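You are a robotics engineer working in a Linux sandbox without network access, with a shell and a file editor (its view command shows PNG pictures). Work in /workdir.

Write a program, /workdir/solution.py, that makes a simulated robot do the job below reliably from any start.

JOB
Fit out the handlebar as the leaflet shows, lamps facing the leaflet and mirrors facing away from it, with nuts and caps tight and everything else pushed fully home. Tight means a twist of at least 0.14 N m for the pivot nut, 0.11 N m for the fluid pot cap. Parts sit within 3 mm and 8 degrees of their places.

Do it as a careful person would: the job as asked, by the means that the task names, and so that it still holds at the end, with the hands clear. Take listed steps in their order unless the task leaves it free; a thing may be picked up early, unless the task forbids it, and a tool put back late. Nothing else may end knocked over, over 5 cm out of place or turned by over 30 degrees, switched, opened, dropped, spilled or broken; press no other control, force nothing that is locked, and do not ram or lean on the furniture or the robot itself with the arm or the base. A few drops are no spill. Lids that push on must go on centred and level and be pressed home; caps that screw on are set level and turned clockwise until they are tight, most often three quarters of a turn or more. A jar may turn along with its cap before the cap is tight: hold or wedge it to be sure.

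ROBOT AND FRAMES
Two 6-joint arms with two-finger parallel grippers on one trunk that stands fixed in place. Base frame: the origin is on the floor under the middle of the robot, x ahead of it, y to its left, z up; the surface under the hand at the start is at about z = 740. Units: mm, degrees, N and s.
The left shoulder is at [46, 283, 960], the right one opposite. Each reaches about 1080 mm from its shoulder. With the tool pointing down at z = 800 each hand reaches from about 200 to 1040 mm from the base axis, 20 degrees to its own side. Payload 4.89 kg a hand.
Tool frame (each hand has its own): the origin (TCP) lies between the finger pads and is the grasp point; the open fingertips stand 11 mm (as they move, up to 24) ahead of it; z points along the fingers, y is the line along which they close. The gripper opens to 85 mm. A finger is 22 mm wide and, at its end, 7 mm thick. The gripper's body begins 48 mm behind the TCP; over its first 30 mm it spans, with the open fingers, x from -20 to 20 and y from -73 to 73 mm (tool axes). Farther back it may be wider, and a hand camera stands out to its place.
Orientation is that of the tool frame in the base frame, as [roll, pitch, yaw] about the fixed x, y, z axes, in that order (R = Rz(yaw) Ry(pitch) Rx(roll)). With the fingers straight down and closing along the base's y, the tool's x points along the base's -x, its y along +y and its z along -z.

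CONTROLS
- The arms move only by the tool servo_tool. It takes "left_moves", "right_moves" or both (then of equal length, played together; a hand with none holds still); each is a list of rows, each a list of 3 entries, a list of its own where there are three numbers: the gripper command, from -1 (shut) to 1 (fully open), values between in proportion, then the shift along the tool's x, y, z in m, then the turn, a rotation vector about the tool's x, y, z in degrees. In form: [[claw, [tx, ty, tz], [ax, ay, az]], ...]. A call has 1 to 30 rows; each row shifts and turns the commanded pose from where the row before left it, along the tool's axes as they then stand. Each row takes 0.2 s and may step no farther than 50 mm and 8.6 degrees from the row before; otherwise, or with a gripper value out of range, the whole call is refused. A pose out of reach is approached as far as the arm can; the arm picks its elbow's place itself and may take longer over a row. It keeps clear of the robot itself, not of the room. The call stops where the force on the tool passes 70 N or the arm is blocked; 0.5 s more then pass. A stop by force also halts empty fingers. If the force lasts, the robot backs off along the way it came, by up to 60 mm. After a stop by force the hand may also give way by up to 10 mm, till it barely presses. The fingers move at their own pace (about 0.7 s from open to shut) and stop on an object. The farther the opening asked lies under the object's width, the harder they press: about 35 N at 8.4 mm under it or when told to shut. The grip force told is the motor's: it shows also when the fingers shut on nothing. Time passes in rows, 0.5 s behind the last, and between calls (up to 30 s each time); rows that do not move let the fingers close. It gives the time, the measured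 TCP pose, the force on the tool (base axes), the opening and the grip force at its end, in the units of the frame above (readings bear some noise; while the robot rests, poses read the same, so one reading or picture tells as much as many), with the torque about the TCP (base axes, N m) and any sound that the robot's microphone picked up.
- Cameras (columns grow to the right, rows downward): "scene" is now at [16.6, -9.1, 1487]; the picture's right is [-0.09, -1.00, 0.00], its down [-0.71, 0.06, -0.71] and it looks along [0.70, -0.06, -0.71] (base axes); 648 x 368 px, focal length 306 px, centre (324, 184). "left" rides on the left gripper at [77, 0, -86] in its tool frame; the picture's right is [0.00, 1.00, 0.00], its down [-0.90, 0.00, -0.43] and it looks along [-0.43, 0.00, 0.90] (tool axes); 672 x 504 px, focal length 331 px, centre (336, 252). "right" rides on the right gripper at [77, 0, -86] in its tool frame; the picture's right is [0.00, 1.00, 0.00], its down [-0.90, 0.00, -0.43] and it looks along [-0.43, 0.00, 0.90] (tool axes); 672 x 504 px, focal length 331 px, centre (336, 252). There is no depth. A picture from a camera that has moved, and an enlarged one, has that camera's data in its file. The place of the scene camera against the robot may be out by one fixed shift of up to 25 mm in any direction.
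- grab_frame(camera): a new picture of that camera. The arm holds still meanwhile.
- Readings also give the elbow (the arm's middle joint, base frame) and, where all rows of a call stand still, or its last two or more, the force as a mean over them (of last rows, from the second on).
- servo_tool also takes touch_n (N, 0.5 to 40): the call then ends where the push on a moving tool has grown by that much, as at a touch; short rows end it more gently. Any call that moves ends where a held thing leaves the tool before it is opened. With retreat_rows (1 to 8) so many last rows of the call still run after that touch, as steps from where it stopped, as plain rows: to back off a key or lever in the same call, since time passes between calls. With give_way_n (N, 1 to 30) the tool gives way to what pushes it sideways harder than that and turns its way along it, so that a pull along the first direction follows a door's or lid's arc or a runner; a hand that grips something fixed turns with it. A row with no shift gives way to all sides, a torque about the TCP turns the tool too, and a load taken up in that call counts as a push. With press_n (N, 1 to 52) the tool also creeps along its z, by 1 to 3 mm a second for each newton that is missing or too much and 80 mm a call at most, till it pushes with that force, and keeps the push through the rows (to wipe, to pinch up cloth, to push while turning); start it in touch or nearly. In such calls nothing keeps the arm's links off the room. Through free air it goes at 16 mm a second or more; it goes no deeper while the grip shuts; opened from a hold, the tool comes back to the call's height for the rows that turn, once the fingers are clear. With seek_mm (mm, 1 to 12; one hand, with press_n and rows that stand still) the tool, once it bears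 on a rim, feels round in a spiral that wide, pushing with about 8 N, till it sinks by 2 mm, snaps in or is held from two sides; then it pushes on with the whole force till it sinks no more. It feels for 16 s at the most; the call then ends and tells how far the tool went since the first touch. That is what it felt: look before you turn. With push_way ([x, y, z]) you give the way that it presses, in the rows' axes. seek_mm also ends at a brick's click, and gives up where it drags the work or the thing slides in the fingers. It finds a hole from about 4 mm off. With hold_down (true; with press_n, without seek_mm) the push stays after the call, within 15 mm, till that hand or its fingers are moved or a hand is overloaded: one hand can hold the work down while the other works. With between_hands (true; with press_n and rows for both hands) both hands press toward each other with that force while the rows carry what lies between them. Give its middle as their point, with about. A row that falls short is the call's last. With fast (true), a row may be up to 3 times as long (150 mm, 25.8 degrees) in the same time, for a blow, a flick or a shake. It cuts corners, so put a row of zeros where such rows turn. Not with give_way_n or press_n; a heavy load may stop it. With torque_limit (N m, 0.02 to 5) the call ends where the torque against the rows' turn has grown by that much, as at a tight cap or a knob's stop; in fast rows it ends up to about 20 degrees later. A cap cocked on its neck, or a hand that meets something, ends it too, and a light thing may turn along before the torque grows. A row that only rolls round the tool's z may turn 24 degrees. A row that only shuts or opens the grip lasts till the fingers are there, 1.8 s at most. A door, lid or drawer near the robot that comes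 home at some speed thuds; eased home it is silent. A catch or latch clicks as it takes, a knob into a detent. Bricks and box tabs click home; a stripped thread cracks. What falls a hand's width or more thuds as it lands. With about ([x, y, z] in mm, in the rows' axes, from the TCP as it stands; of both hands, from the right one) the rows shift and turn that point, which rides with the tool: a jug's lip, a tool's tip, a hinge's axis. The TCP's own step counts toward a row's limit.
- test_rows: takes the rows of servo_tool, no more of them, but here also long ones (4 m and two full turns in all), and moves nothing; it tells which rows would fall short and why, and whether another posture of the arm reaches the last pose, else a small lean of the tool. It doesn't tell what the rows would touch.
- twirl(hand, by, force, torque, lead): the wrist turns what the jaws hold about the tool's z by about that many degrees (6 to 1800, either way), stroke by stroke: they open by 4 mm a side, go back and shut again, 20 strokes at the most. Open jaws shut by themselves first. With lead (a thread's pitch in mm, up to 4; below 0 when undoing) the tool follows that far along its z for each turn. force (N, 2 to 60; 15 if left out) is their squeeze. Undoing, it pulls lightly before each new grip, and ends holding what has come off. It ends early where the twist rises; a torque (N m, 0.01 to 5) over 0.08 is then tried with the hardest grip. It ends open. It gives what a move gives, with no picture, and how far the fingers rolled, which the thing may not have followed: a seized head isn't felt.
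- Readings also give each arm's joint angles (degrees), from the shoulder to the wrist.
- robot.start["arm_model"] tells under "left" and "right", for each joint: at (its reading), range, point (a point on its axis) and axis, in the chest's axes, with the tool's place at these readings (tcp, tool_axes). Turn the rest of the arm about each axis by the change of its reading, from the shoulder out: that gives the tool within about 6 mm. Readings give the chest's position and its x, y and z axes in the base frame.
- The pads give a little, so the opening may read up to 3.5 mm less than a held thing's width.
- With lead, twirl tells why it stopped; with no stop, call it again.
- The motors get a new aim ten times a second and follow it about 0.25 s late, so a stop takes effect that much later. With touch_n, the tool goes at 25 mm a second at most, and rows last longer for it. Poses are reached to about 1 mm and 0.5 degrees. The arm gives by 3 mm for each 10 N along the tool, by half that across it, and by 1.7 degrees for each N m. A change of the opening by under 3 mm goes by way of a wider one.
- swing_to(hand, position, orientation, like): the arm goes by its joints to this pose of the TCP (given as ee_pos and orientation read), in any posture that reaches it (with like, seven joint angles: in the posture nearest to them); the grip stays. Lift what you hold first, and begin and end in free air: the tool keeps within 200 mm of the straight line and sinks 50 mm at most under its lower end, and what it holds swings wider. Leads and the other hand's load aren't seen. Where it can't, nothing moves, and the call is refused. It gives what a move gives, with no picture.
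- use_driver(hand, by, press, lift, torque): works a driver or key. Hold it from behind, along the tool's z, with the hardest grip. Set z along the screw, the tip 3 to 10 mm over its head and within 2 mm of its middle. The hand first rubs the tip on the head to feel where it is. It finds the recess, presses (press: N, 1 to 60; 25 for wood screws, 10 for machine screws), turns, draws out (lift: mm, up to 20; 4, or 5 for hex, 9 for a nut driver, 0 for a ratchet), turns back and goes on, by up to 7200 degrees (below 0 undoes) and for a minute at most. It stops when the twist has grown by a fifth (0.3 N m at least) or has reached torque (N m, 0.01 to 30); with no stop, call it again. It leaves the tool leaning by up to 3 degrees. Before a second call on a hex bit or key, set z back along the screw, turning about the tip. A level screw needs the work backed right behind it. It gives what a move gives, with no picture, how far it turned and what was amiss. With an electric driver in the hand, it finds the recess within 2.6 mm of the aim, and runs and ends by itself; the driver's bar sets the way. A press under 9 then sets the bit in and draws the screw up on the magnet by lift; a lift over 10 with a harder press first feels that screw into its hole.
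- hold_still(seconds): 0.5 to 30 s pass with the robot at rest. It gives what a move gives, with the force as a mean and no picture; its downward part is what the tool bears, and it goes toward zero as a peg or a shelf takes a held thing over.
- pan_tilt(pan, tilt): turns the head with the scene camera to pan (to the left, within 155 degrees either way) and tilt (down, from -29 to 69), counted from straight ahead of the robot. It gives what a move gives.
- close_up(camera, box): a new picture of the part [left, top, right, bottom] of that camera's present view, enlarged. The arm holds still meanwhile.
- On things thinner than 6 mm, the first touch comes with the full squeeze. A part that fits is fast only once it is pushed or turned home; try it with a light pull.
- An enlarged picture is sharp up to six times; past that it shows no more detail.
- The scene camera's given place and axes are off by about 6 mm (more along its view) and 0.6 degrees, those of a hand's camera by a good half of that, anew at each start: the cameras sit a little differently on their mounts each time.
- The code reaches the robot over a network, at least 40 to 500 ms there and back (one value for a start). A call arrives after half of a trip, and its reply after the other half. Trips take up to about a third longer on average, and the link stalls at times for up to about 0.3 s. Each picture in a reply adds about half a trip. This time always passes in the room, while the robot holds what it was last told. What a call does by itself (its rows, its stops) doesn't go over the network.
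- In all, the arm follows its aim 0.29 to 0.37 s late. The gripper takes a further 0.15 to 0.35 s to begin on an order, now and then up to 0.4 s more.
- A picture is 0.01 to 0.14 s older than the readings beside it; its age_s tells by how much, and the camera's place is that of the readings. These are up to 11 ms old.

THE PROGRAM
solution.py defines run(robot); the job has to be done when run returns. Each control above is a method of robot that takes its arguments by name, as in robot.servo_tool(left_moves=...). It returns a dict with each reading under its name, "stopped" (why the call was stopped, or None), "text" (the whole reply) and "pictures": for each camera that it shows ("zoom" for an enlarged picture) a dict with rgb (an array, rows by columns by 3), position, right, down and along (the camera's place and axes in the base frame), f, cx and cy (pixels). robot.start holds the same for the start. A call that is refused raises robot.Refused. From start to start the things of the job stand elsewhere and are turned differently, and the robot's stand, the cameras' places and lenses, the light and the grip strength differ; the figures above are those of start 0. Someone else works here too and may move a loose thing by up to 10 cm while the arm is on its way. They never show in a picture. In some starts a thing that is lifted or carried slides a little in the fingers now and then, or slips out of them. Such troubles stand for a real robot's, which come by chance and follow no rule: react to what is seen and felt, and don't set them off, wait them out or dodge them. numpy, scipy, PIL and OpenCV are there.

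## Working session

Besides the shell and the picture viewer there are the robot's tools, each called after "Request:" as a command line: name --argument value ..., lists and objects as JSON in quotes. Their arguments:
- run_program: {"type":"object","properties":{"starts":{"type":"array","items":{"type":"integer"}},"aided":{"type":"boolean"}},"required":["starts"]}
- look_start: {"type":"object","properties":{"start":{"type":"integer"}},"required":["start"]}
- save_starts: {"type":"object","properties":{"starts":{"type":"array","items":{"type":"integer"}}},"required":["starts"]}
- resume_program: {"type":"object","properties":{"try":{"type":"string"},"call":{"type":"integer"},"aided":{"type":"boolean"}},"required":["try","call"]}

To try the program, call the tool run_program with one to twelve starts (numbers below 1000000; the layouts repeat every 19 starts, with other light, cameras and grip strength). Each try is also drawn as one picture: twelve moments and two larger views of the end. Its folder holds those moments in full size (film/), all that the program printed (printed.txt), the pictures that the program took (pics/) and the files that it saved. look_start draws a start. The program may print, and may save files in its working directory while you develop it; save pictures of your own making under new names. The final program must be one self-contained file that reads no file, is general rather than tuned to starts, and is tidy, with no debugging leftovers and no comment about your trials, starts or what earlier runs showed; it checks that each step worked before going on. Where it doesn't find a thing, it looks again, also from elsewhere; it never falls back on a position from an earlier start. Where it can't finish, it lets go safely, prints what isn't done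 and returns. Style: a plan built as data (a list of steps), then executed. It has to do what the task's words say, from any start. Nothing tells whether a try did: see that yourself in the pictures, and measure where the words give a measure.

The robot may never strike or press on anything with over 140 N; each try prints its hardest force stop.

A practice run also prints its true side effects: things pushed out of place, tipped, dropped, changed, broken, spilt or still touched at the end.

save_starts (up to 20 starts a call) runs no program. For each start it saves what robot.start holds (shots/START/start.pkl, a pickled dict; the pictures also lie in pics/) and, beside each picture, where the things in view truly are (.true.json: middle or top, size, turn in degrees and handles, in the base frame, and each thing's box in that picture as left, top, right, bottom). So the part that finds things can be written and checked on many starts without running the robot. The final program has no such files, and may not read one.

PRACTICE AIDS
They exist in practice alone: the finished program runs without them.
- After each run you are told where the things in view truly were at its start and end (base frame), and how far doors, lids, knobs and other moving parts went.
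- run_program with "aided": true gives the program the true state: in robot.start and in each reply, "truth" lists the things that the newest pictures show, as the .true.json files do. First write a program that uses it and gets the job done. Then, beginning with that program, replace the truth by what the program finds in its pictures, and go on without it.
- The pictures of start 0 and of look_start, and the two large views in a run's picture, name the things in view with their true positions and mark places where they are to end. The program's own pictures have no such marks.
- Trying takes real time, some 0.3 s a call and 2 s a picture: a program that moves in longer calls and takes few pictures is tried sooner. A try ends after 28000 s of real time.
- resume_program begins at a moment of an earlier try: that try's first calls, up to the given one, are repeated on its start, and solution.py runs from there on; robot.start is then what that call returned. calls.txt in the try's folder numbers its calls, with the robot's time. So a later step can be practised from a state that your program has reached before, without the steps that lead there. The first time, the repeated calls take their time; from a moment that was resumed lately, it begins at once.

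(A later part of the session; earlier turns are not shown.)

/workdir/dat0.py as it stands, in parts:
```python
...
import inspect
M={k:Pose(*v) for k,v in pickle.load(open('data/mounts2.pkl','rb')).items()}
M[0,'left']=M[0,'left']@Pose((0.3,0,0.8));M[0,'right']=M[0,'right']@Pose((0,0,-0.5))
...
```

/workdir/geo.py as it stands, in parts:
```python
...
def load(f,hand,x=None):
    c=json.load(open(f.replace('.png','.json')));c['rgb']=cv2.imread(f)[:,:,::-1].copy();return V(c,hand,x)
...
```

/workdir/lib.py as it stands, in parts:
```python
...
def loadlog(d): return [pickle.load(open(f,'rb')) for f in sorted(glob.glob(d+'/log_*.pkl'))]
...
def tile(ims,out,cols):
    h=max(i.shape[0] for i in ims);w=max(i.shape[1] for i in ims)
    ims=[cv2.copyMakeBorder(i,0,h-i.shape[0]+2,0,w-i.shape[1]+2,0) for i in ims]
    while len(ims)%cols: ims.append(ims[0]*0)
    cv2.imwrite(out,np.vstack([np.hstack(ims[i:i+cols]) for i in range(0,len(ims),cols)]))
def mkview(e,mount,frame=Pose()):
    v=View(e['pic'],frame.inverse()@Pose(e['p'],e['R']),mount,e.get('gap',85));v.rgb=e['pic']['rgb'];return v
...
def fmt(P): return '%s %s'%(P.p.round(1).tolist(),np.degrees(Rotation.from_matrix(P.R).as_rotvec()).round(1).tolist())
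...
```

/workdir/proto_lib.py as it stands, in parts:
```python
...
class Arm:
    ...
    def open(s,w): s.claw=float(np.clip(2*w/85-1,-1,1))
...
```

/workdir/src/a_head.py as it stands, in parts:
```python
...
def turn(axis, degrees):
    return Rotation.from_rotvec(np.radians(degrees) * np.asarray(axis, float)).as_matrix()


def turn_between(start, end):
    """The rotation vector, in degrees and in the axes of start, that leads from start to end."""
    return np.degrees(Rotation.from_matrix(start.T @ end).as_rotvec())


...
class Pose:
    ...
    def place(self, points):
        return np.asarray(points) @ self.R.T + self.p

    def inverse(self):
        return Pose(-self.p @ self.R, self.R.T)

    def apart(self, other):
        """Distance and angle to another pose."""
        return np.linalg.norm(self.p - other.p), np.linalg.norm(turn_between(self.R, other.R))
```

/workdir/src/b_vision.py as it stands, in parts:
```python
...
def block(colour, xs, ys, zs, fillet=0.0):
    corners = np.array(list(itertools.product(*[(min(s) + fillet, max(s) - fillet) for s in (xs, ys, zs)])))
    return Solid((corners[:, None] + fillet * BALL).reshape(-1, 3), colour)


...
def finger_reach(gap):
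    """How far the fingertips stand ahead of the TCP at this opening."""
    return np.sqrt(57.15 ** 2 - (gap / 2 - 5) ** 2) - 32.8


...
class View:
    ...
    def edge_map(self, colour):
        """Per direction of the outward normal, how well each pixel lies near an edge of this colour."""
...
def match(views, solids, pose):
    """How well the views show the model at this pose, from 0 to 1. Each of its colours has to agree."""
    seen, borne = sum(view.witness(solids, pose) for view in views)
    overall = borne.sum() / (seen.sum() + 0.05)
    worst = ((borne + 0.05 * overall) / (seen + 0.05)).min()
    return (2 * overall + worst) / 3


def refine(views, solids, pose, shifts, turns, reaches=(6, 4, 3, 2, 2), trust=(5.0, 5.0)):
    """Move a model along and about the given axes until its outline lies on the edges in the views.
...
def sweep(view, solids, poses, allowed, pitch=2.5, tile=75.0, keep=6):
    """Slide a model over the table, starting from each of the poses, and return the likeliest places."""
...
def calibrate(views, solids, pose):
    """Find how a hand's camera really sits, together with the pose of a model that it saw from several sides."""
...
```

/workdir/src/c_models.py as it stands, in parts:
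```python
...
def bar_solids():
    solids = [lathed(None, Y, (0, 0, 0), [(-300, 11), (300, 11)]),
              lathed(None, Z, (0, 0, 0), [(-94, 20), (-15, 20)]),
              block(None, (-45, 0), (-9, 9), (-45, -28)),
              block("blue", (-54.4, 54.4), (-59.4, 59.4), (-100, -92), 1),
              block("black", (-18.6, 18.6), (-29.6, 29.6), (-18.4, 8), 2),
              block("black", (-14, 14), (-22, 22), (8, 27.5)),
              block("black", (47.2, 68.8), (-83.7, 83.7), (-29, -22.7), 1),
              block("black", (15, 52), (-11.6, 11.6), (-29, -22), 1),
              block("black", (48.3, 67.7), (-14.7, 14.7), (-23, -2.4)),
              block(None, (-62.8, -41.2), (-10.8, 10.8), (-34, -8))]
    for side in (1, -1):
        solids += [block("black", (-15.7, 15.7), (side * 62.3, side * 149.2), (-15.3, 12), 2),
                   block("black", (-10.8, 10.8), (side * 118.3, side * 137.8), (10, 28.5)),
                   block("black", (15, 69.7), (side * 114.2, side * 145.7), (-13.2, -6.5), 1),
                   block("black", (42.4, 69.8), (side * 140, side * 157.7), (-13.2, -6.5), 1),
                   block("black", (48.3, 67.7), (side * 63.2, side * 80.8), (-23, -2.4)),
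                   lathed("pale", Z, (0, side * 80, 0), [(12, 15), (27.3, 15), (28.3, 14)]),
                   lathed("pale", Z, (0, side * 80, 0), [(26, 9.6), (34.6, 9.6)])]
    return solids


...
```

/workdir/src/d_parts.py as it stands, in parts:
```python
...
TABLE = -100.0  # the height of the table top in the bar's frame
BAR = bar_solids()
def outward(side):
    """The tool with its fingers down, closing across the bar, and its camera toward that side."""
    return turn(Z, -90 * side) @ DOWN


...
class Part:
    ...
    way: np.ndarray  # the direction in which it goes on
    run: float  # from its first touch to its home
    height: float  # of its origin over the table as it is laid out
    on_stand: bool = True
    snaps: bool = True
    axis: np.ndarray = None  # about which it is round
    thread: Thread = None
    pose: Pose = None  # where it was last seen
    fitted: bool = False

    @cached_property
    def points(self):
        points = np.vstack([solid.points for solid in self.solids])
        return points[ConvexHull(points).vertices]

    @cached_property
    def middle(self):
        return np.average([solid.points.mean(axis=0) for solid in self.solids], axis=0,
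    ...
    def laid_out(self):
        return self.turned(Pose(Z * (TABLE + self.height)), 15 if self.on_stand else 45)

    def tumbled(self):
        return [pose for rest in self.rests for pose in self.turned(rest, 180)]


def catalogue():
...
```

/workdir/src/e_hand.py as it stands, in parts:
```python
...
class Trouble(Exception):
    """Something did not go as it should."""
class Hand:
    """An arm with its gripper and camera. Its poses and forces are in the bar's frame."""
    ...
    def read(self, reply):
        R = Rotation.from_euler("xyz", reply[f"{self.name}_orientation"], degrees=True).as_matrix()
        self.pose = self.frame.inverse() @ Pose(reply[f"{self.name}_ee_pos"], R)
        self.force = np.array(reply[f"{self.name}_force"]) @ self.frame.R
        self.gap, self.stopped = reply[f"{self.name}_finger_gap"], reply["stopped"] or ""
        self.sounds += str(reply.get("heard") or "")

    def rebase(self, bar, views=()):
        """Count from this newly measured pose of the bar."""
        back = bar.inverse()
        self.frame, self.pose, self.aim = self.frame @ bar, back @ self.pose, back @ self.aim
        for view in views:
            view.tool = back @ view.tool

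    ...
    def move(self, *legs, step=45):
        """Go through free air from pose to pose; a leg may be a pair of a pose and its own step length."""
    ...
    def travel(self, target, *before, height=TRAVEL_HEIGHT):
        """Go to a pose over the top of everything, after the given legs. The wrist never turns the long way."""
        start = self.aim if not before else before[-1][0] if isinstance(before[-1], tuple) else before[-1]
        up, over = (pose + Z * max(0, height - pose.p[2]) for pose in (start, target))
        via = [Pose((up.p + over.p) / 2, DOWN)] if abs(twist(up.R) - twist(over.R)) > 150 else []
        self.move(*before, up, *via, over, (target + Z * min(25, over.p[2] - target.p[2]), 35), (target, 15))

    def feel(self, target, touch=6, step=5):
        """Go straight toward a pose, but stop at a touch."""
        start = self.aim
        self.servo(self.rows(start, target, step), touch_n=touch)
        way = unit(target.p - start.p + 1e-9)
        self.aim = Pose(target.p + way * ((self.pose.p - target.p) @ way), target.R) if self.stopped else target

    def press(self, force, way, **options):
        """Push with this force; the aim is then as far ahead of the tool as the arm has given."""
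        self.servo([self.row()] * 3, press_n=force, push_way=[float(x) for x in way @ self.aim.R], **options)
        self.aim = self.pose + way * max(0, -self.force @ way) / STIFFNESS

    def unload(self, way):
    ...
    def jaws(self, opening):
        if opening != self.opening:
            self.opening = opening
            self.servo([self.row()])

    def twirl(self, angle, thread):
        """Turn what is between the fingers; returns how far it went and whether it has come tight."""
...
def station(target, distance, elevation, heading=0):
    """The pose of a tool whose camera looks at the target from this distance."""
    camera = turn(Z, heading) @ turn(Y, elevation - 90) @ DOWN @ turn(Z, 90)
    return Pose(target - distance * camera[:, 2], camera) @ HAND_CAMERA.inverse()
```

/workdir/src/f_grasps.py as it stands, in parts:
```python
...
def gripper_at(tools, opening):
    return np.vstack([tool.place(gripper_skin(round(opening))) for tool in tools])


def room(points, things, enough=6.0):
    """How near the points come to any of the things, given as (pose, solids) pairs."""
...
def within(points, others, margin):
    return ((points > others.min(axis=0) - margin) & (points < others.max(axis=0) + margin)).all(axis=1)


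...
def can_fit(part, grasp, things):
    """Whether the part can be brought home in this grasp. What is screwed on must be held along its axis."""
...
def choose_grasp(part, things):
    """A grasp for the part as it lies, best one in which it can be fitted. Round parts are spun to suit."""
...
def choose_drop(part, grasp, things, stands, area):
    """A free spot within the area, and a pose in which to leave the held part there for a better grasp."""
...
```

```bash
cd /workdir; cat > src/g_bench.py <<'E'

# ---------------------------------------------------------------- finding things

REACH = np.array([(-260, -540), (170, 540)])  # the part of the table that is searched
FOUND = 0.68  # the match that it takes to have found a thing


class Bench:
    """What is known about the bar and the parts, and the looking that keeps it up to date."""

    def __init__(self, robot):
        self.hands = {1: Hand(robot, "left", 1), -1: Hand(robot, "right", -1)}
        self.parts = catalogue()
        self.stands, self.places = [], []

    def things(self, but=None):
        return [(Pose(), BAR)] + [(part.pose, part.solids) for part in self.parts.values()
                                  if part.pose and part is not but]

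    def park(self, side):
        hand, rest = self.hands[side], Pose((-220, 480 * side, 260), outward(side))
        if hand.aim.apart(rest)[0] > 80:
            hand.opening = WIDE_OPEN
            hand.travel(rest)

    def call(self, side):
        """That side's hand, after the other one has made room for it."""
        self.park(-side)
        return self.hands[side]

    def look(self, hand, part=None, tool=None):
        """A picture of a part, taken from the given pose of the tool or from where it is."""
        if tool:
            hand.travel(tool)
        view = hand.look()
        view.screens = self.things(but=part) if part else []
        return view

    def find_bar(self, hand):
        poses = [Pose(R=turn(Z, heading)) for heading in range(-20, 21, 2)]
        for x, y in ((0, 0), (-90, 0), (0, 200), (0, -200), (90, 0)):
            view = self.look(hand, tool=station(np.array([x, y, 0]), 380, 70))
            guesses = [refine([view], BAR, guess, [X, Y, Z], [Z], (10, 6, 4, 3))
                       for guess in sweep(view, BAR, poses, lambda spots: abs(spots[:, 1] - y) < 200, keep=3)]
            for guess in sorted(guesses, key=lambda guess: -match([view], BAR, guess))[:1]:
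                if match([view], BAR, guess) > 0.45:
                    for each in self.hands.values():
                        each.rebase(guess)
                    return
        raise Trouble("the handlebar is not to be seen")

    def survey(self, side):
        """Measure the bar and the hand's camera on it, then find the parts that this hand will fit."""
        hand = self.call(side)
        hand.jaws(WIDE_OPEN)
        if hand.frame is WORKPLACE:
            self.find_bar(hand)
        views = [self.look(hand, tool=station(np.array([10, 20 * side, -10]), 280, elevation, heading * side))
                 for elevation, heading in ((68, 0), (52, 70), (27, 0), (52, -80))]
        hand.mount, bar = calibrate(views, BAR, Pose())
        hand.rebase(bar, views)
        if match(views, BAR, Pose()) < 0.45:
            raise Trouble("the handlebar does not look as the leaflet shows it")
        views += [self.look(hand, tool=station(np.array([x, y * side, z]), 330, elevation))
                  for x, y, z, elevation in ((-140, 110, -90, 80), (-120, 360, -90, 80), (100, 380, -40, 50))]
        own = [part for part in self.parts.values() if part.side == side]
        for part in own:
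            part.undisturbed = self.identify(part, views, part.laid_out())
            if part.undisturbed:
                self.note_place(part)
        for part in own:
            if not part.undisturbed:
                self.identify(part, views[-3:-1], part.tumbled())

    def note_place(self, part):
        """Where a part was laid out there is table, and maybe a stand, with its twin on the other side."""
        corners = part.pose.place(part.points)[:, :2]
        self.places.append(corners)
        for mirror in (1, -1) if part.on_stand else ():
            xs, ys = np.transpose([corners.min(axis=0) - 10, corners.max(axis=0) + 10])
            self.stands.append((Pose(), [block(None, xs, mirror * ys, (TABLE, TABLE + 18))]))

    def identify(self, part, views, poses):
        """Look in the views for a part that lies in one of these ways. Of twins, take the one on its own side."""
        others = self.things(but=part)

        def allowed(spots):
            return within(spots[:, :2], REACH, 0) & (part.side * spots[:, 1] > -230)

        for view in views:
            view.screens = others
        sightings = []
        for view in views:
            for pose in sweep(view, part.solids, poses, allowed, keep=4 + len(poses) // 25):
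                pose = refine([view], part.solids, pose, [X, Y], [Z], (4, 3, 2))
                middle = pose.place(part.middle)
                if (match([view], part.solids, pose) > FOUND - 0.1 and room(middle[None], others) > 4
                        and all(max(pose.apart(other)) > 4 for _, other in sightings)):
                    pose = refine(views, part.solids, pose, [X, Y], [Z], (3, 2))
                    sightings.append((match(views, part.solids, pose), pose))
        sightings = [(score + 0.08 * np.tanh(part.side * pose.p[1] / 80), pose)
                     for score, pose in sightings if score > FOUND]
        if sightings:
            part.pose = max(sightings, key=lambda sighting: sighting[0])[1]
        return bool(sightings)

    def search(self, hand, part):
        """Look for a part where it was last, then from one place after another."""
        last = part.pose.place(part.middle) if part.pose else np.array([-140, 110 * part.side, TABLE])
        last = np.append(last[:2].clip(*REACH), TABLE + 10)
        spots = [np.array([x, y * part.side, TABLE + 10]) for x in (-140, 70) for y in (-90, 130, 370)]
        spots.sort(key=lambda spot: np.linalg.norm(spot - last))
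        part.pose, part.undisturbed, hand.opening = None, False, WIDE_OPEN
        tools = [station(spot, 350, 80) for spot in [last] + spots]
        tools += [station(np.array([20, y * part.side, TABLE]), 400, 45) for y in (0, 300)]
        for tool in tools:
            if room(gripper_at([tool], WIDE_OPEN), self.things(), 20) >= 20:
                if self.identify(part, [self.look(hand, part, tool)], part.laid_out() + part.tumbled()):
                    return
        raise Trouble("it is not to be seen")

    def sight(self, hand, part):
        """Go over a part and measure how it lies. Returns the grasp to take it with."""
        for _ in range(5):
            if not part.pose:
                self.search(hand, part)
            views, shifts, turns = [], [X, Y], [Z]
            if not part.undisturbed:
                aside = station(part.pose.place(part.middle), 380, 58, -45 * part.side)
                views, shifts, turns = [self.look(hand, part, aside)], [X, Y, Z], [X, Y, Z]
            grasp = choose_grasp(part, self.things(but=part))
            hand.opening = grasp.width + SPARE
            views.append(self.look(hand, part, part.pose @ grasp.tool @ LOOK))
            pose = refine(views, part.solids, part.pose, shifts, turns)
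            if match(views, part.solids, pose) < FOUND - 0.1:
                self.search(hand, part)
                continue
            distance, angle = pose.apart(part.pose)
            part.pose = pose
            if distance < 5 and angle < 8:
                return grasp
        raise Trouble("its place cannot be made out")

E
cat > src/h_fitter.py <<'E'

# ---------------------------------------------------------------- fitting a part

ATTEMPTS = 8
HOVER = 8  # the gap between a part and its first touch when it is lined up
PUSH = 18


class Fitting:
    """The work on one part, from the table to its home."""

    def __init__(self, bench, name):
        self.bench, self.part = bench, bench.parts[name]
        self.hand = bench.call(self.part.side)
        self.grasp = None
        self.hold = None  # the part's pose in the tool's frame, while the hand has it
        self.misses = 0

    def run(self):
        part = self.part
        for _ in range(ATTEMPTS):
            try:
                if not self.hold:
                    self.pick_up()
                if self.misses < 2 and can_fit(part, self.grasp, self.bench.things(but=part)):
                    self.put_on()
                    part.pose, part.fitted = part.home, True
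                    return
                self.lay_down()
            except Trouble as trouble:
                print(f"{part.name}: {trouble}")
                self.back_off()
        if self.hold:
            self.lay_down()
        raise Trouble(f"the {part.name} would not go on")

    def holding(self):
        return self.hand.opening == 0 and abs(self.hand.gap - self.grasp.width) < 3.5

    def check_grip(self):
        if not self.holding():
            raise Trouble("it is not between the fingers")

    def let_go(self, spare):
        """Open the fingers, draw them back and look at the part."""
        hand, self.hold = self.hand, None
        if hand.opening == 0:
            hand.jaws(max(hand.gap, self.grasp.width) + spare)
        tool = hand.aim
        hand.move((tool @ BACK, 12), (tool @ LOOK, 25))
        return self.bench.look(hand, self.part)

    def back_off(self):
        """After a trouble, bring the hand into free air, with the part if it still has it."""
        hand, part = self.hand, self.part
        if self.hold and self.holding():
            self.misses += 1
            inside = (part.home.p - (hand.pose @ self.hold).p)
            if np.linalg.norm(inside - part.way * (inside @ part.way)) < 15:
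                hand.feel(hand.aim - part.way * max(0, part.run + HOVER - inside @ part.way), touch=30)
            return
        if self.hold:
            part.pose, self.hold = hand.pose @ self.hold, None
            part.lost = True
        if hand.opening == 0:
            hand.jaws(self.grasp.width + SPARE)
        if hand.aim.p[2] < TRAVEL_HEIGHT - 20:
            hand.feel(hand.aim @ BACK, touch=20)

    def pick_up(self):
        hand, part = self.hand, self.part
        if part.lost:
            self.bench.search(hand, part)
            part.lost = False
        self.grasp = self.bench.sight(hand, part)
        tool = part.pose @ self.grasp.tool
        hand.move(tool @ BACK, step=25)
        hand.feel(tool)
        if hand.pose.apart(tool)[0] > 4:
            part.undisturbed = False
            raise Trouble("the fingers met something on the way to it")
        hand.jaws(0)
        self.check_grip()
        self.hold = Pose((hand.pose.inverse() @ tool).p * (1, 0, 1)) @ self.grasp.tool.inverse()
        self.first_view, self.first_hold, self.misses = self.bench.look(hand, part), self.hold, 0
        hand.move((hand.aim + LIFT * Z, 5), (hand.aim @ BACK + LIFT * Z, 25))
        self.check_grip()

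    def carry(self, pose):
        """Bring the held part to a pose, high enough to pass over everything."""
        hand, tool = self.hand, pose @ self.hold.inverse()
        held = self.hold.place(self.part.points)
        hanging = -min((held @ R[2]).min() for R in (hand.aim.R, tool.R))
        hand.travel(tool, height=max(TRAVEL_HEIGHT, 75 + hanging))
        self.check_grip()

    def lay_down(self):
        bench, hand, part = self.bench, self.hand, self.part
        places = np.vstack(bench.places)
        area = np.array([places.min(axis=0), places.max(axis=0)])
        pose = choose_drop(part, self.grasp, bench.things(but=part), bench.stands, area)
        self.carry(pose + 20 * Z)
        hand.feel(pose @ self.hold.inverse() - 1.5 * Z, touch=3, step=3)
        hand.unload(-Z)
        part.pose, part.lost = pose, True
        self.let_go(SPARE)

    def put_on(self):
        hand, part = self.hand, self.part
        hover = part.home - part.way * (part.run + HOVER)
        self.carry(hover)
        self.check_hold()
        hand.sounds = ""
        self.seat()
        if part.thread:
            self.screw_on()
            return
        hand.press(PUSH, part.way)
        hand.unload(part.way)
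        self.check_grip()
        view = self.let_go(LET_GO)
        self.check_home(view)

    def check_hold(self):
        self.bench.look(self.hand, self.part)

    def check_home(self, view):
        pass

    def short(self):
        """How far the held part still is from its home."""
        return (self.part.home.p - (self.hand.pose @ self.hold).p) @ self.part.way

    def seat(self):
        """Push the part on; wherever it bears too early, feel round for the way in."""
        hand, part = self.hand, self.part
        slack = part.thread.lift + 1.5 if part.thread else 3
        for spiral in (4, 4, 7):
            hand.feel(hand.aim + part.way * (self.short() + 3))
            self.check_grip()
            if self.short() < slack and not part.thread:
                return
            hand.press(8 if part.thread else 15, part.way, seek_mm=spiral)
            self.check_grip()
            if self.short() < slack:
                return
        raise Trouble(f"it stops {self.short():.0f} mm short of its home")

    def screw_on(self):
        hand, part = self.hand, self.part
        thread, lever = part.thread, self.bench.parts.get(part.name.replace("nut", "lever"))
        self.hold, part.lost = None, True
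        turned, tight = hand.twirl(thread.angle - 110, thread)
        if lever is not part and not tight:
            self.straighten(lever)
        if not tight:
            more, tight = hand.twirl(900, thread)
            turned += more
        if not tight:
            raise Trouble("it does not come tight")
        view = self.let_go(SPARE)
        self.check_home(view)

    def straighten(self, lever):
        """A turning nut drags its lever round, so set the lever's end right before the nut bites."""
        hand = self.hand
        nut = Pose(hand.pose.p, outward(hand.side))
        end = lever.solids[1].points.mean(axis=0)
        tool = lever.home @ Pose(R=turn(Z, 0.7)) @ Pose(end + Z * (finger_reach(14) - 12), outward(hand.side))
        hand.move((hand.aim + 60 * Z, 15), tool + 70 * Z)
        hand.jaws(45)
        hand.move(tool, step=15)
        for opening in (25, 14, 45):
            hand.jaws(opening)
        hand.move((tool + 70 * Z, 25), nut + 60 * Z)
        hand.jaws(self.grasp.width + SPARE)
        hand.move(nut + 20 * Z, step=20)
        hand.feel(nut)

E
cat > src/i_plan.py <<'E'

# ---------------------------------------------------------------- the plan

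def fit(bench, name):
    Fitting(bench, name).run()


PLAN = [
    (Bench.survey, 1), (Bench.survey, -1),
    (fit, "right switch pod"), (fit, "left switch pod"),
    (fit, "left grip"), (fit, "right grip"), (fit, "right weight"), (fit, "left weight"),
    (fit, "left lever"), (fit, "right lever"), (fit, "right nut"), (fit, "left nut"),
    (fit, "key"), (fit, "left cap"), (fit, "right cap"),
    (fit, "display"), (fit, "right indicator"), (fit, "left indicator"), (fit, "headlamp"),
    (fit, "left mirror"), (fit, "right mirror"),
]


def run(robot):
    bench = Bench(robot)
    try:
        for action, subject in PLAN:
            action(bench, subject)
    except (Trouble, robot.Refused) as trouble:
        print(f"Stopped: {trouble}")
    for side in bench.hands:
        bench.park(side)
    left_over = [part.name for part in bench.parts.values() if not part.fitted]
    print("Not done: " + ", ".join(left_over) if left_over else "The handlebar is fitted out.")
E
python3 - <<'E'
s=open('/workdir/src/d_parts.py').read()
s=s.replace('''    fitted: bool = False
''','''    undisturbed: bool = False  # it lies as it was laid out
    lost: bool = False  # it has to be searched for
    fitted: bool = False
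''')
open('/workdir/src/d_parts.py','w').write(s)
s=open('/workdir/src/c_models.py').read()
s=s.replace('''              block("blue", (-54.4, 54.4), (-59.4, 59.4), (-100, -92), 1),
              block("black", (-18.6, 18.6), (-29.6, 29.6), (-18.4, 8), 2),
''','''              block("black", (-18.6, 18.6), (-29.6, 29.6), (-18.4, 8), 2),
              block("blue", (-54.4, 54.4), (-59.4, 59.4), (-100, -92), 1),
''')
open('/workdir/src/c_models.py','w').write(s)
E
cat > t_survey.py <<'E'
from lib import *
import time,sys
class R: start=pickle.load(open('shots/0/start.pkl','rb'))
for st in map(int,sys.argv[1:]):
    b=Bench(R);print('start',st)
    for hand,side in (('left',1),('right',-1)):
        L=[e for e in loadlog(f'runs/011_start{st}') if e['hand']==hand]
        vs=[mkview(e,HAND_CAMERA,WORKPLACE) for e in L];t=time.time()
        v=vs[4];poses=[Pose(R=turn(Z,h)) for h in range(-20,21,2)]
        G=[refine([v],BAR,g,[X,Y,Z],[Z],(10,6,4,3)) for g in sweep(v,BAR,poses,lambda s:abs(s[:,1])<200,keep=3)]
        print([(fmt(g),round(match([v],BAR,g),2)) for g in G],round(time.time()-t))
        mount,bar=calibrate(vs[2:6],BAR,max(G,key=lambda g:match([v],BAR,g)))
        for v in vs: v.mount=mount;v.tool=bar.inverse()@v.tool
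        print(fmt(bar),round(match(vs[2:6],BAR,Pose()),2),round(time.time()-t))
        out=[]
        for p in b.parts.values():
            if p.side!=side: continue
            t=time.time();ok=b.identify(p,vs,p.laid_out())
            if not ok: ok=b.identify(p,vs[:2],p.tumbled())
            out.append('%s %s %.2f %.0fs'%(p.name.split()[-1],(p.pose.p[:2]+[740,-40]).round().astype(int).tolist()+[round(turn_between(np.eye(3),p.pose.R)[2])] if ok else None,match(vs,p.solids,p.pose) if ok else 0,time.time()-t))
        print(' | '.join(out))
E
(python3 t_survey.py 0 5 10 > /tmp/o1 2>&1 &) ; python3 t_survey.py 8 12 17; sleep 45; cat /tmp/o1
```

```text
Still running in the background as job /tmp/bash_jobs.1000/854121b118a8 (pid 2071).
```

```bash
cd /workdir; ls -la src; cat /tmp/bash_jobs.1000/854121b118a8/stdout /tmp/bash_jobs.1000/854121b118a8/stderr /tmp/bash_jobs.1000/854121b118a8/rc; cat /tmp/o1; ps aux | grep t_survey | head; uptime
```

```text
total 84
drwxr-xr-x 2 agent agent  4096 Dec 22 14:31 .
drwxr-xr-x 8 agent agent  4096 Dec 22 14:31 ..
-rw-r--r-- 1 agent agent  1883 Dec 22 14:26 a_head.py
-rw-r--r-- 1 agent agent 16496 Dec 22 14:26 b_vision.py
-rw-r--r-- 1 agent agent  4472 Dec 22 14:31 c_models.py
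-rw-r--r-- 1 agent agent  6025 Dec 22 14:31 d_parts.py
-rw-r--r-- 1 agent agent  6073 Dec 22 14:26 e_hand.py
-rw-r--r-- 1 agent agent  7658 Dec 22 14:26 f_grasps.py
-rw-r--r-- 1 agent agent  7209 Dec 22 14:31 g_bench.py
-rw-r--r-- 1 agent agent  6921 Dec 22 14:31 h_fitter.py
-rw-r--r-- 1 agent agent  1057 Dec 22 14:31 i_plan.py
start 0
[('[40.7, -39.1, -3.7] [0.0, 0.0, -0.3]', np.float64(0.88)), ('[40.4, -47.0, -3.0] [0.0, 0.0, -0.2]', np.float64(0.32)), ('[33.9, -37.1, -0.2] [0.0, 0.0, 4.0]', np.float64(0.23))] 13
[39.8, -40.2, 0.9] [0.0, 0.0, 0.2] 0.83 14
key [580, -40, 0] 0.82 1s | headlamp [660, 298, 0] 0.81 2s | pod [553, 127, 13] 0.83 4s | grip [580, 259, 0] 0.83 4s | weight [582, 372, 1] 0.69 1s | lever [660, 74, -1] 0.42 288s | nut [536, 5, 0] 0.87 1s | cap [612, 21, 1] 0.89 1s | indicator [659, 388, -1] 0.79 3s | mirror [846, 340, 0] 0.83 5s
[('[40.6, -35.1, -3.4] [0.0, 0.0, 0.0]', np.float64(0.84)), ('[42.1, 46.8, 2.6] [0.0, 0.0, -4.2]', np.float64(0.17)), ('[24.5, -35.9, -1.3] [0.0, 0.0, 10.9]', np.float64(0.15))] 12
[40.1, -40.2, -0.4] [0.0, 0.0, 0.1] 0.82 13
display [657, -378, 0] 0.73 5s | pod [551, -198, -5] 0.83 4s | grip [579, -338, 0] 0.80 5s | weight [579, -450, 1] 0.70 1s | lever [652, -155, -4] 0.70 14s | nut [633, -103, 0] 0.83 1s | cap [635, -47, 0] 0.93 1s | indicator [657, -468, 1] 0.87 3s | mirror [844, -420, 0] 0.76 5s
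start 5
[('[40.4, -43.4, -5.7] [0.0, 0.0, 0.1]', np.float64(0.86)), ('[30.0, -41.5, -2.4] [0.0, 0.0, 6.8]', np.float64(0.2)), ('[45.0, -203.2, -6.0] [0.0, 0.0, 3.1]', np.float64(0.19))] 13
[39.8, -39.9, 0.0] [0.0, 0.0, -0.3] 0.85 13
key [580, -40, 0] 0.85 1s | headlamp [657, 298, -1] 0.83 2s | pod [557, 113, -30] 0.81 3s | grip [578, 257, 0] 0.81 3s | weight None 0.00 2s | lever [655, 74, 0] 0.69 13s | nut [649, 13, 0] 0.83 1s | cap [545, 12, 0] 0.92 1s | indicator [656, 388, 0] 0.85 2s | mirror [843, 340, 1] 0.80 4s
[('[35.0, -38.2, 3.6] [0.0, 0.0, 0.0]', np.float64(0.84)), ('[45.6, -40.5, -1.4] [0.0, 0.0, -6.5]', np.float64(0.22)), ('[37.7, 44.4, 3.0] [0.0, 0.0, -4.7]', np.float64(0.17))] 10
[39.8, -40.2, 0.9] [0.0, 0.0, 0.2] 0.83 11
display [657, -378, 0] 0.76 4s | pod [564, -208, 6] 0.91 4s | grip [579, -338, 0] 0.90 4s | weight [579, -450, 1] 0.72 1s | lever [657, -155, -6] 0.73 13s | nut [533, -161, 0] 0.94 1s | cap [644, -100, -1] 0.98 1s | indicator [657, -468, 1] 0.89 2s | mirror [844, -420, -1] 0.85 4s
start 10
[('[38.4, -42.2, -1.4] [0.0, 0.0, 0.3]', np.float64(0.86)), ('[28.3, -41.1, 1.0] [0.0, 0.0, 7.2]', np.float64(0.2)), ('[38.4, 33.6, -1.0] [0.0, 0.0, -1.2]', np.float64(0.13))] 12
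[39.9, -39.9, 1.4] [0.0, 0.0, -0.1] 0.85 13
key [580, -40, 0] 0.87 1s | headlamp [658, 298, 1] 0.85 2s | pod [544, 116, -2] 0.88 4s | grip [579, 258, 0] 0.91 4s | weight [580, 370, -1] 0.70 1s | lever [656, 75, 0] 0.71 14s | nut [604, 59, 0] 0.94 1s | cap [638, -17, 0] 0.98 1s | indicator [657, 388, 1] 0.85 2s | mirror [844, 340, 0] 0.85 4s
[('[40.6, -38.8, -0.3] [0.0, 0.0, -0.1]', np.float64(0.83)), ('[42.0, 43.7, 5.2] [0.0, 0.0, -4.7]', np.float64(0.18)), ('[29.6, -38.1, 3.0] [0.0, 0.0, 6.8]', np.float64(0.18))] 11
[39.9, -40.2, 0.3] [0.0, 0.0, 0.2] 0.82 12
display [657, -378, 0] 0.76 4s | pod [566, -200, -7] 0.85 4s | grip [579, -337, 0] 0.82 4s | weight [579, -450, 2] 0.71 1s | lever None 0.00 266s | nut [644, -102, -1] 0.83 1s | cap [549, -114, 0] 0.96 1s | indicator [656, -468, 1] 0.91 2s | mirror [843, -420, 1] 0.78 5s
agent     2209  0.0  0.0   4320  2672 ?        S    14:46   0:00 grep t_survey
 14:46:44 up  1:42,  0 users,  load average: 1.12, 1.59, 1.20cat: /tmp/bash_jobs.1000/854121b118a8/rc: No such file or directory
```

```bash
cd /workdir; pkill -f t_survey; cat > /tmp/t.py <<'E'
from lib import *
import json
MM={k:Pose(*v) for k,v in pickle.load(open('data/mounts2.pkl','rb')).items()}
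B=Pose((740,-40,840))
P=catalogue()
for n in ('right lever','right weight','right nut','right switch pod'):
    print(n,[(r.R[2].round(2).tolist(),round(r.p[2]+100,1)) for r in P[n].rests])
for f in glob.glob('shots/10/pics/*.true.json'):
    print([t for t in json.load(open(f))['things'] if 'lever' in t['name']])
ims=[]
for st in (10,0):
    L=[e for e in loadlog(f'runs/011_start{st}') if e['hand']=='right']
    v=mkview(L[1],MM[st,'right'],B)
    m=v.mixes[2];a=np.clip(128+m*200,0,255).astype(np.uint8);g=np.clip(v.edge_map(2).max(0)*255,0,255).astype(np.uint8)
    ims+=[v.rgb[130:370,:,::-1],cv2.cvtColor(a[130:370],8),cv2.cvtColor(g[130:370],8)]
tile([ims[i] for i in (0,3,1,4,2,5)],'/tmp/a.png',2)
E
python3 /tmp/t.py
```

```text
right lever [([-0.0, 0.0, -1.0], np.float64(12.0)), ([0.0, 0.0, 1.0], np.float64(0.0)), ([1.0, 0.09, 0.0], np.float64(10.0)), ([0.7, 0.06, 0.71], np.float64(6.4)), ([0.7, 0.06, -0.71], np.float64(14.8)), ([-1.0, -0.06, 0.0], np.float64(10.0))]
right weight [([0.0, 1.0, 0.0], np.float64(22.8)), ([0.5, 0.0, 0.87], np.float64(15.8)), ([0.55, -0.62, 0.55], np.float64(12.0)), ([-0.0, -1.0, 0.0], np.float64(10.5))]
right nut [([-0.0, 0.0, -1.0], np.float64(20.3)), ([0.71, -0.71, -0.0], np.float64(9.8)), ([0.0, 0.0, 1.0], np.float64(0.0)), ([-0.69, -0.18, -0.7], np.float64(20.6))]
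right switch pod [([-0.0, -1.0, 0.0], np.float64(16.0)), ([0.0, 1.0, 0.0], np.float64(16.0)), ([-1.0, 0.0, 0.0], np.float64(21.9)), ([0.0, 0.0, 1.0], np.float64(21.9)), ([1.0, 0.0, 0.0], np.float64(25.5)), ([0.86, -0.51, 0.0], np.float64(26.5)), ([0.86, 0.51, 0.0], np.float64(26.5)), ([0.78, 0.0, -0.63], np.float64(27.4)), ([-0.65, 0.0, -0.76], np.float64(27.4)), ([0.82, 0.0, 0.57], np.float64(27.2)), ([-0.0, 0.0, -1.0], np.float64(30.1))]
[{'name': 'brake lever', 'centre': [660.0, 148.0, 755.0], 'size': [166.0, 32.0, 12.0], 'yaw': 90.0, 'tilt': 180, 'foot_top_z': [749.0, 761.0], 'box': [251, 198, 293, 203]}, {'name': 'brake lever', 'centre': [630.0, -237.0, 748.0], 'size': [166.0, 32.0, 12.0], 'yaw': -90.0, 'tilt': 90, 'foot_top_z': [723.0, 773.0], 'box': [346, 195, 386, 203]}]
[{'name': 'brake lever', 'centre': [660.0, 148.0, 755.0], 'size': [166.0, 32.0, 12.0], 'yaw': 90.0, 'tilt': 180, 'foot_top_z': [749.0, 761.0], 'box': [454, 221, 565, 243]}, {'name': 'brake lever', 'centre': [630.0, -237.0, 748.0], 'size': [166.0, 32.0, 12.0], 'yaw': -90.0, 'tilt': 90, 'foot_top_z': [723.0, 773.0], 'box': [200, 206, 312, 218]}]
[{'name': 'brake lever', 'centre': [660.0, 148.0, 755.0], 'size': [166.0, 32.0, 12.0], 'yaw': 90.0, 'tilt': 180, 'foot_top_z': [749.0, 761.0], 'box': [130, 243, 253, 266]}, {'name': 'brake lever', 'centre': [630.0, -237.0, 748.0], 'size': [166.0, 32.0, 12.0], 'yaw': -90.0, 'tilt': 90, 'foot_top_z': [723.0, 773.0]}]
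```

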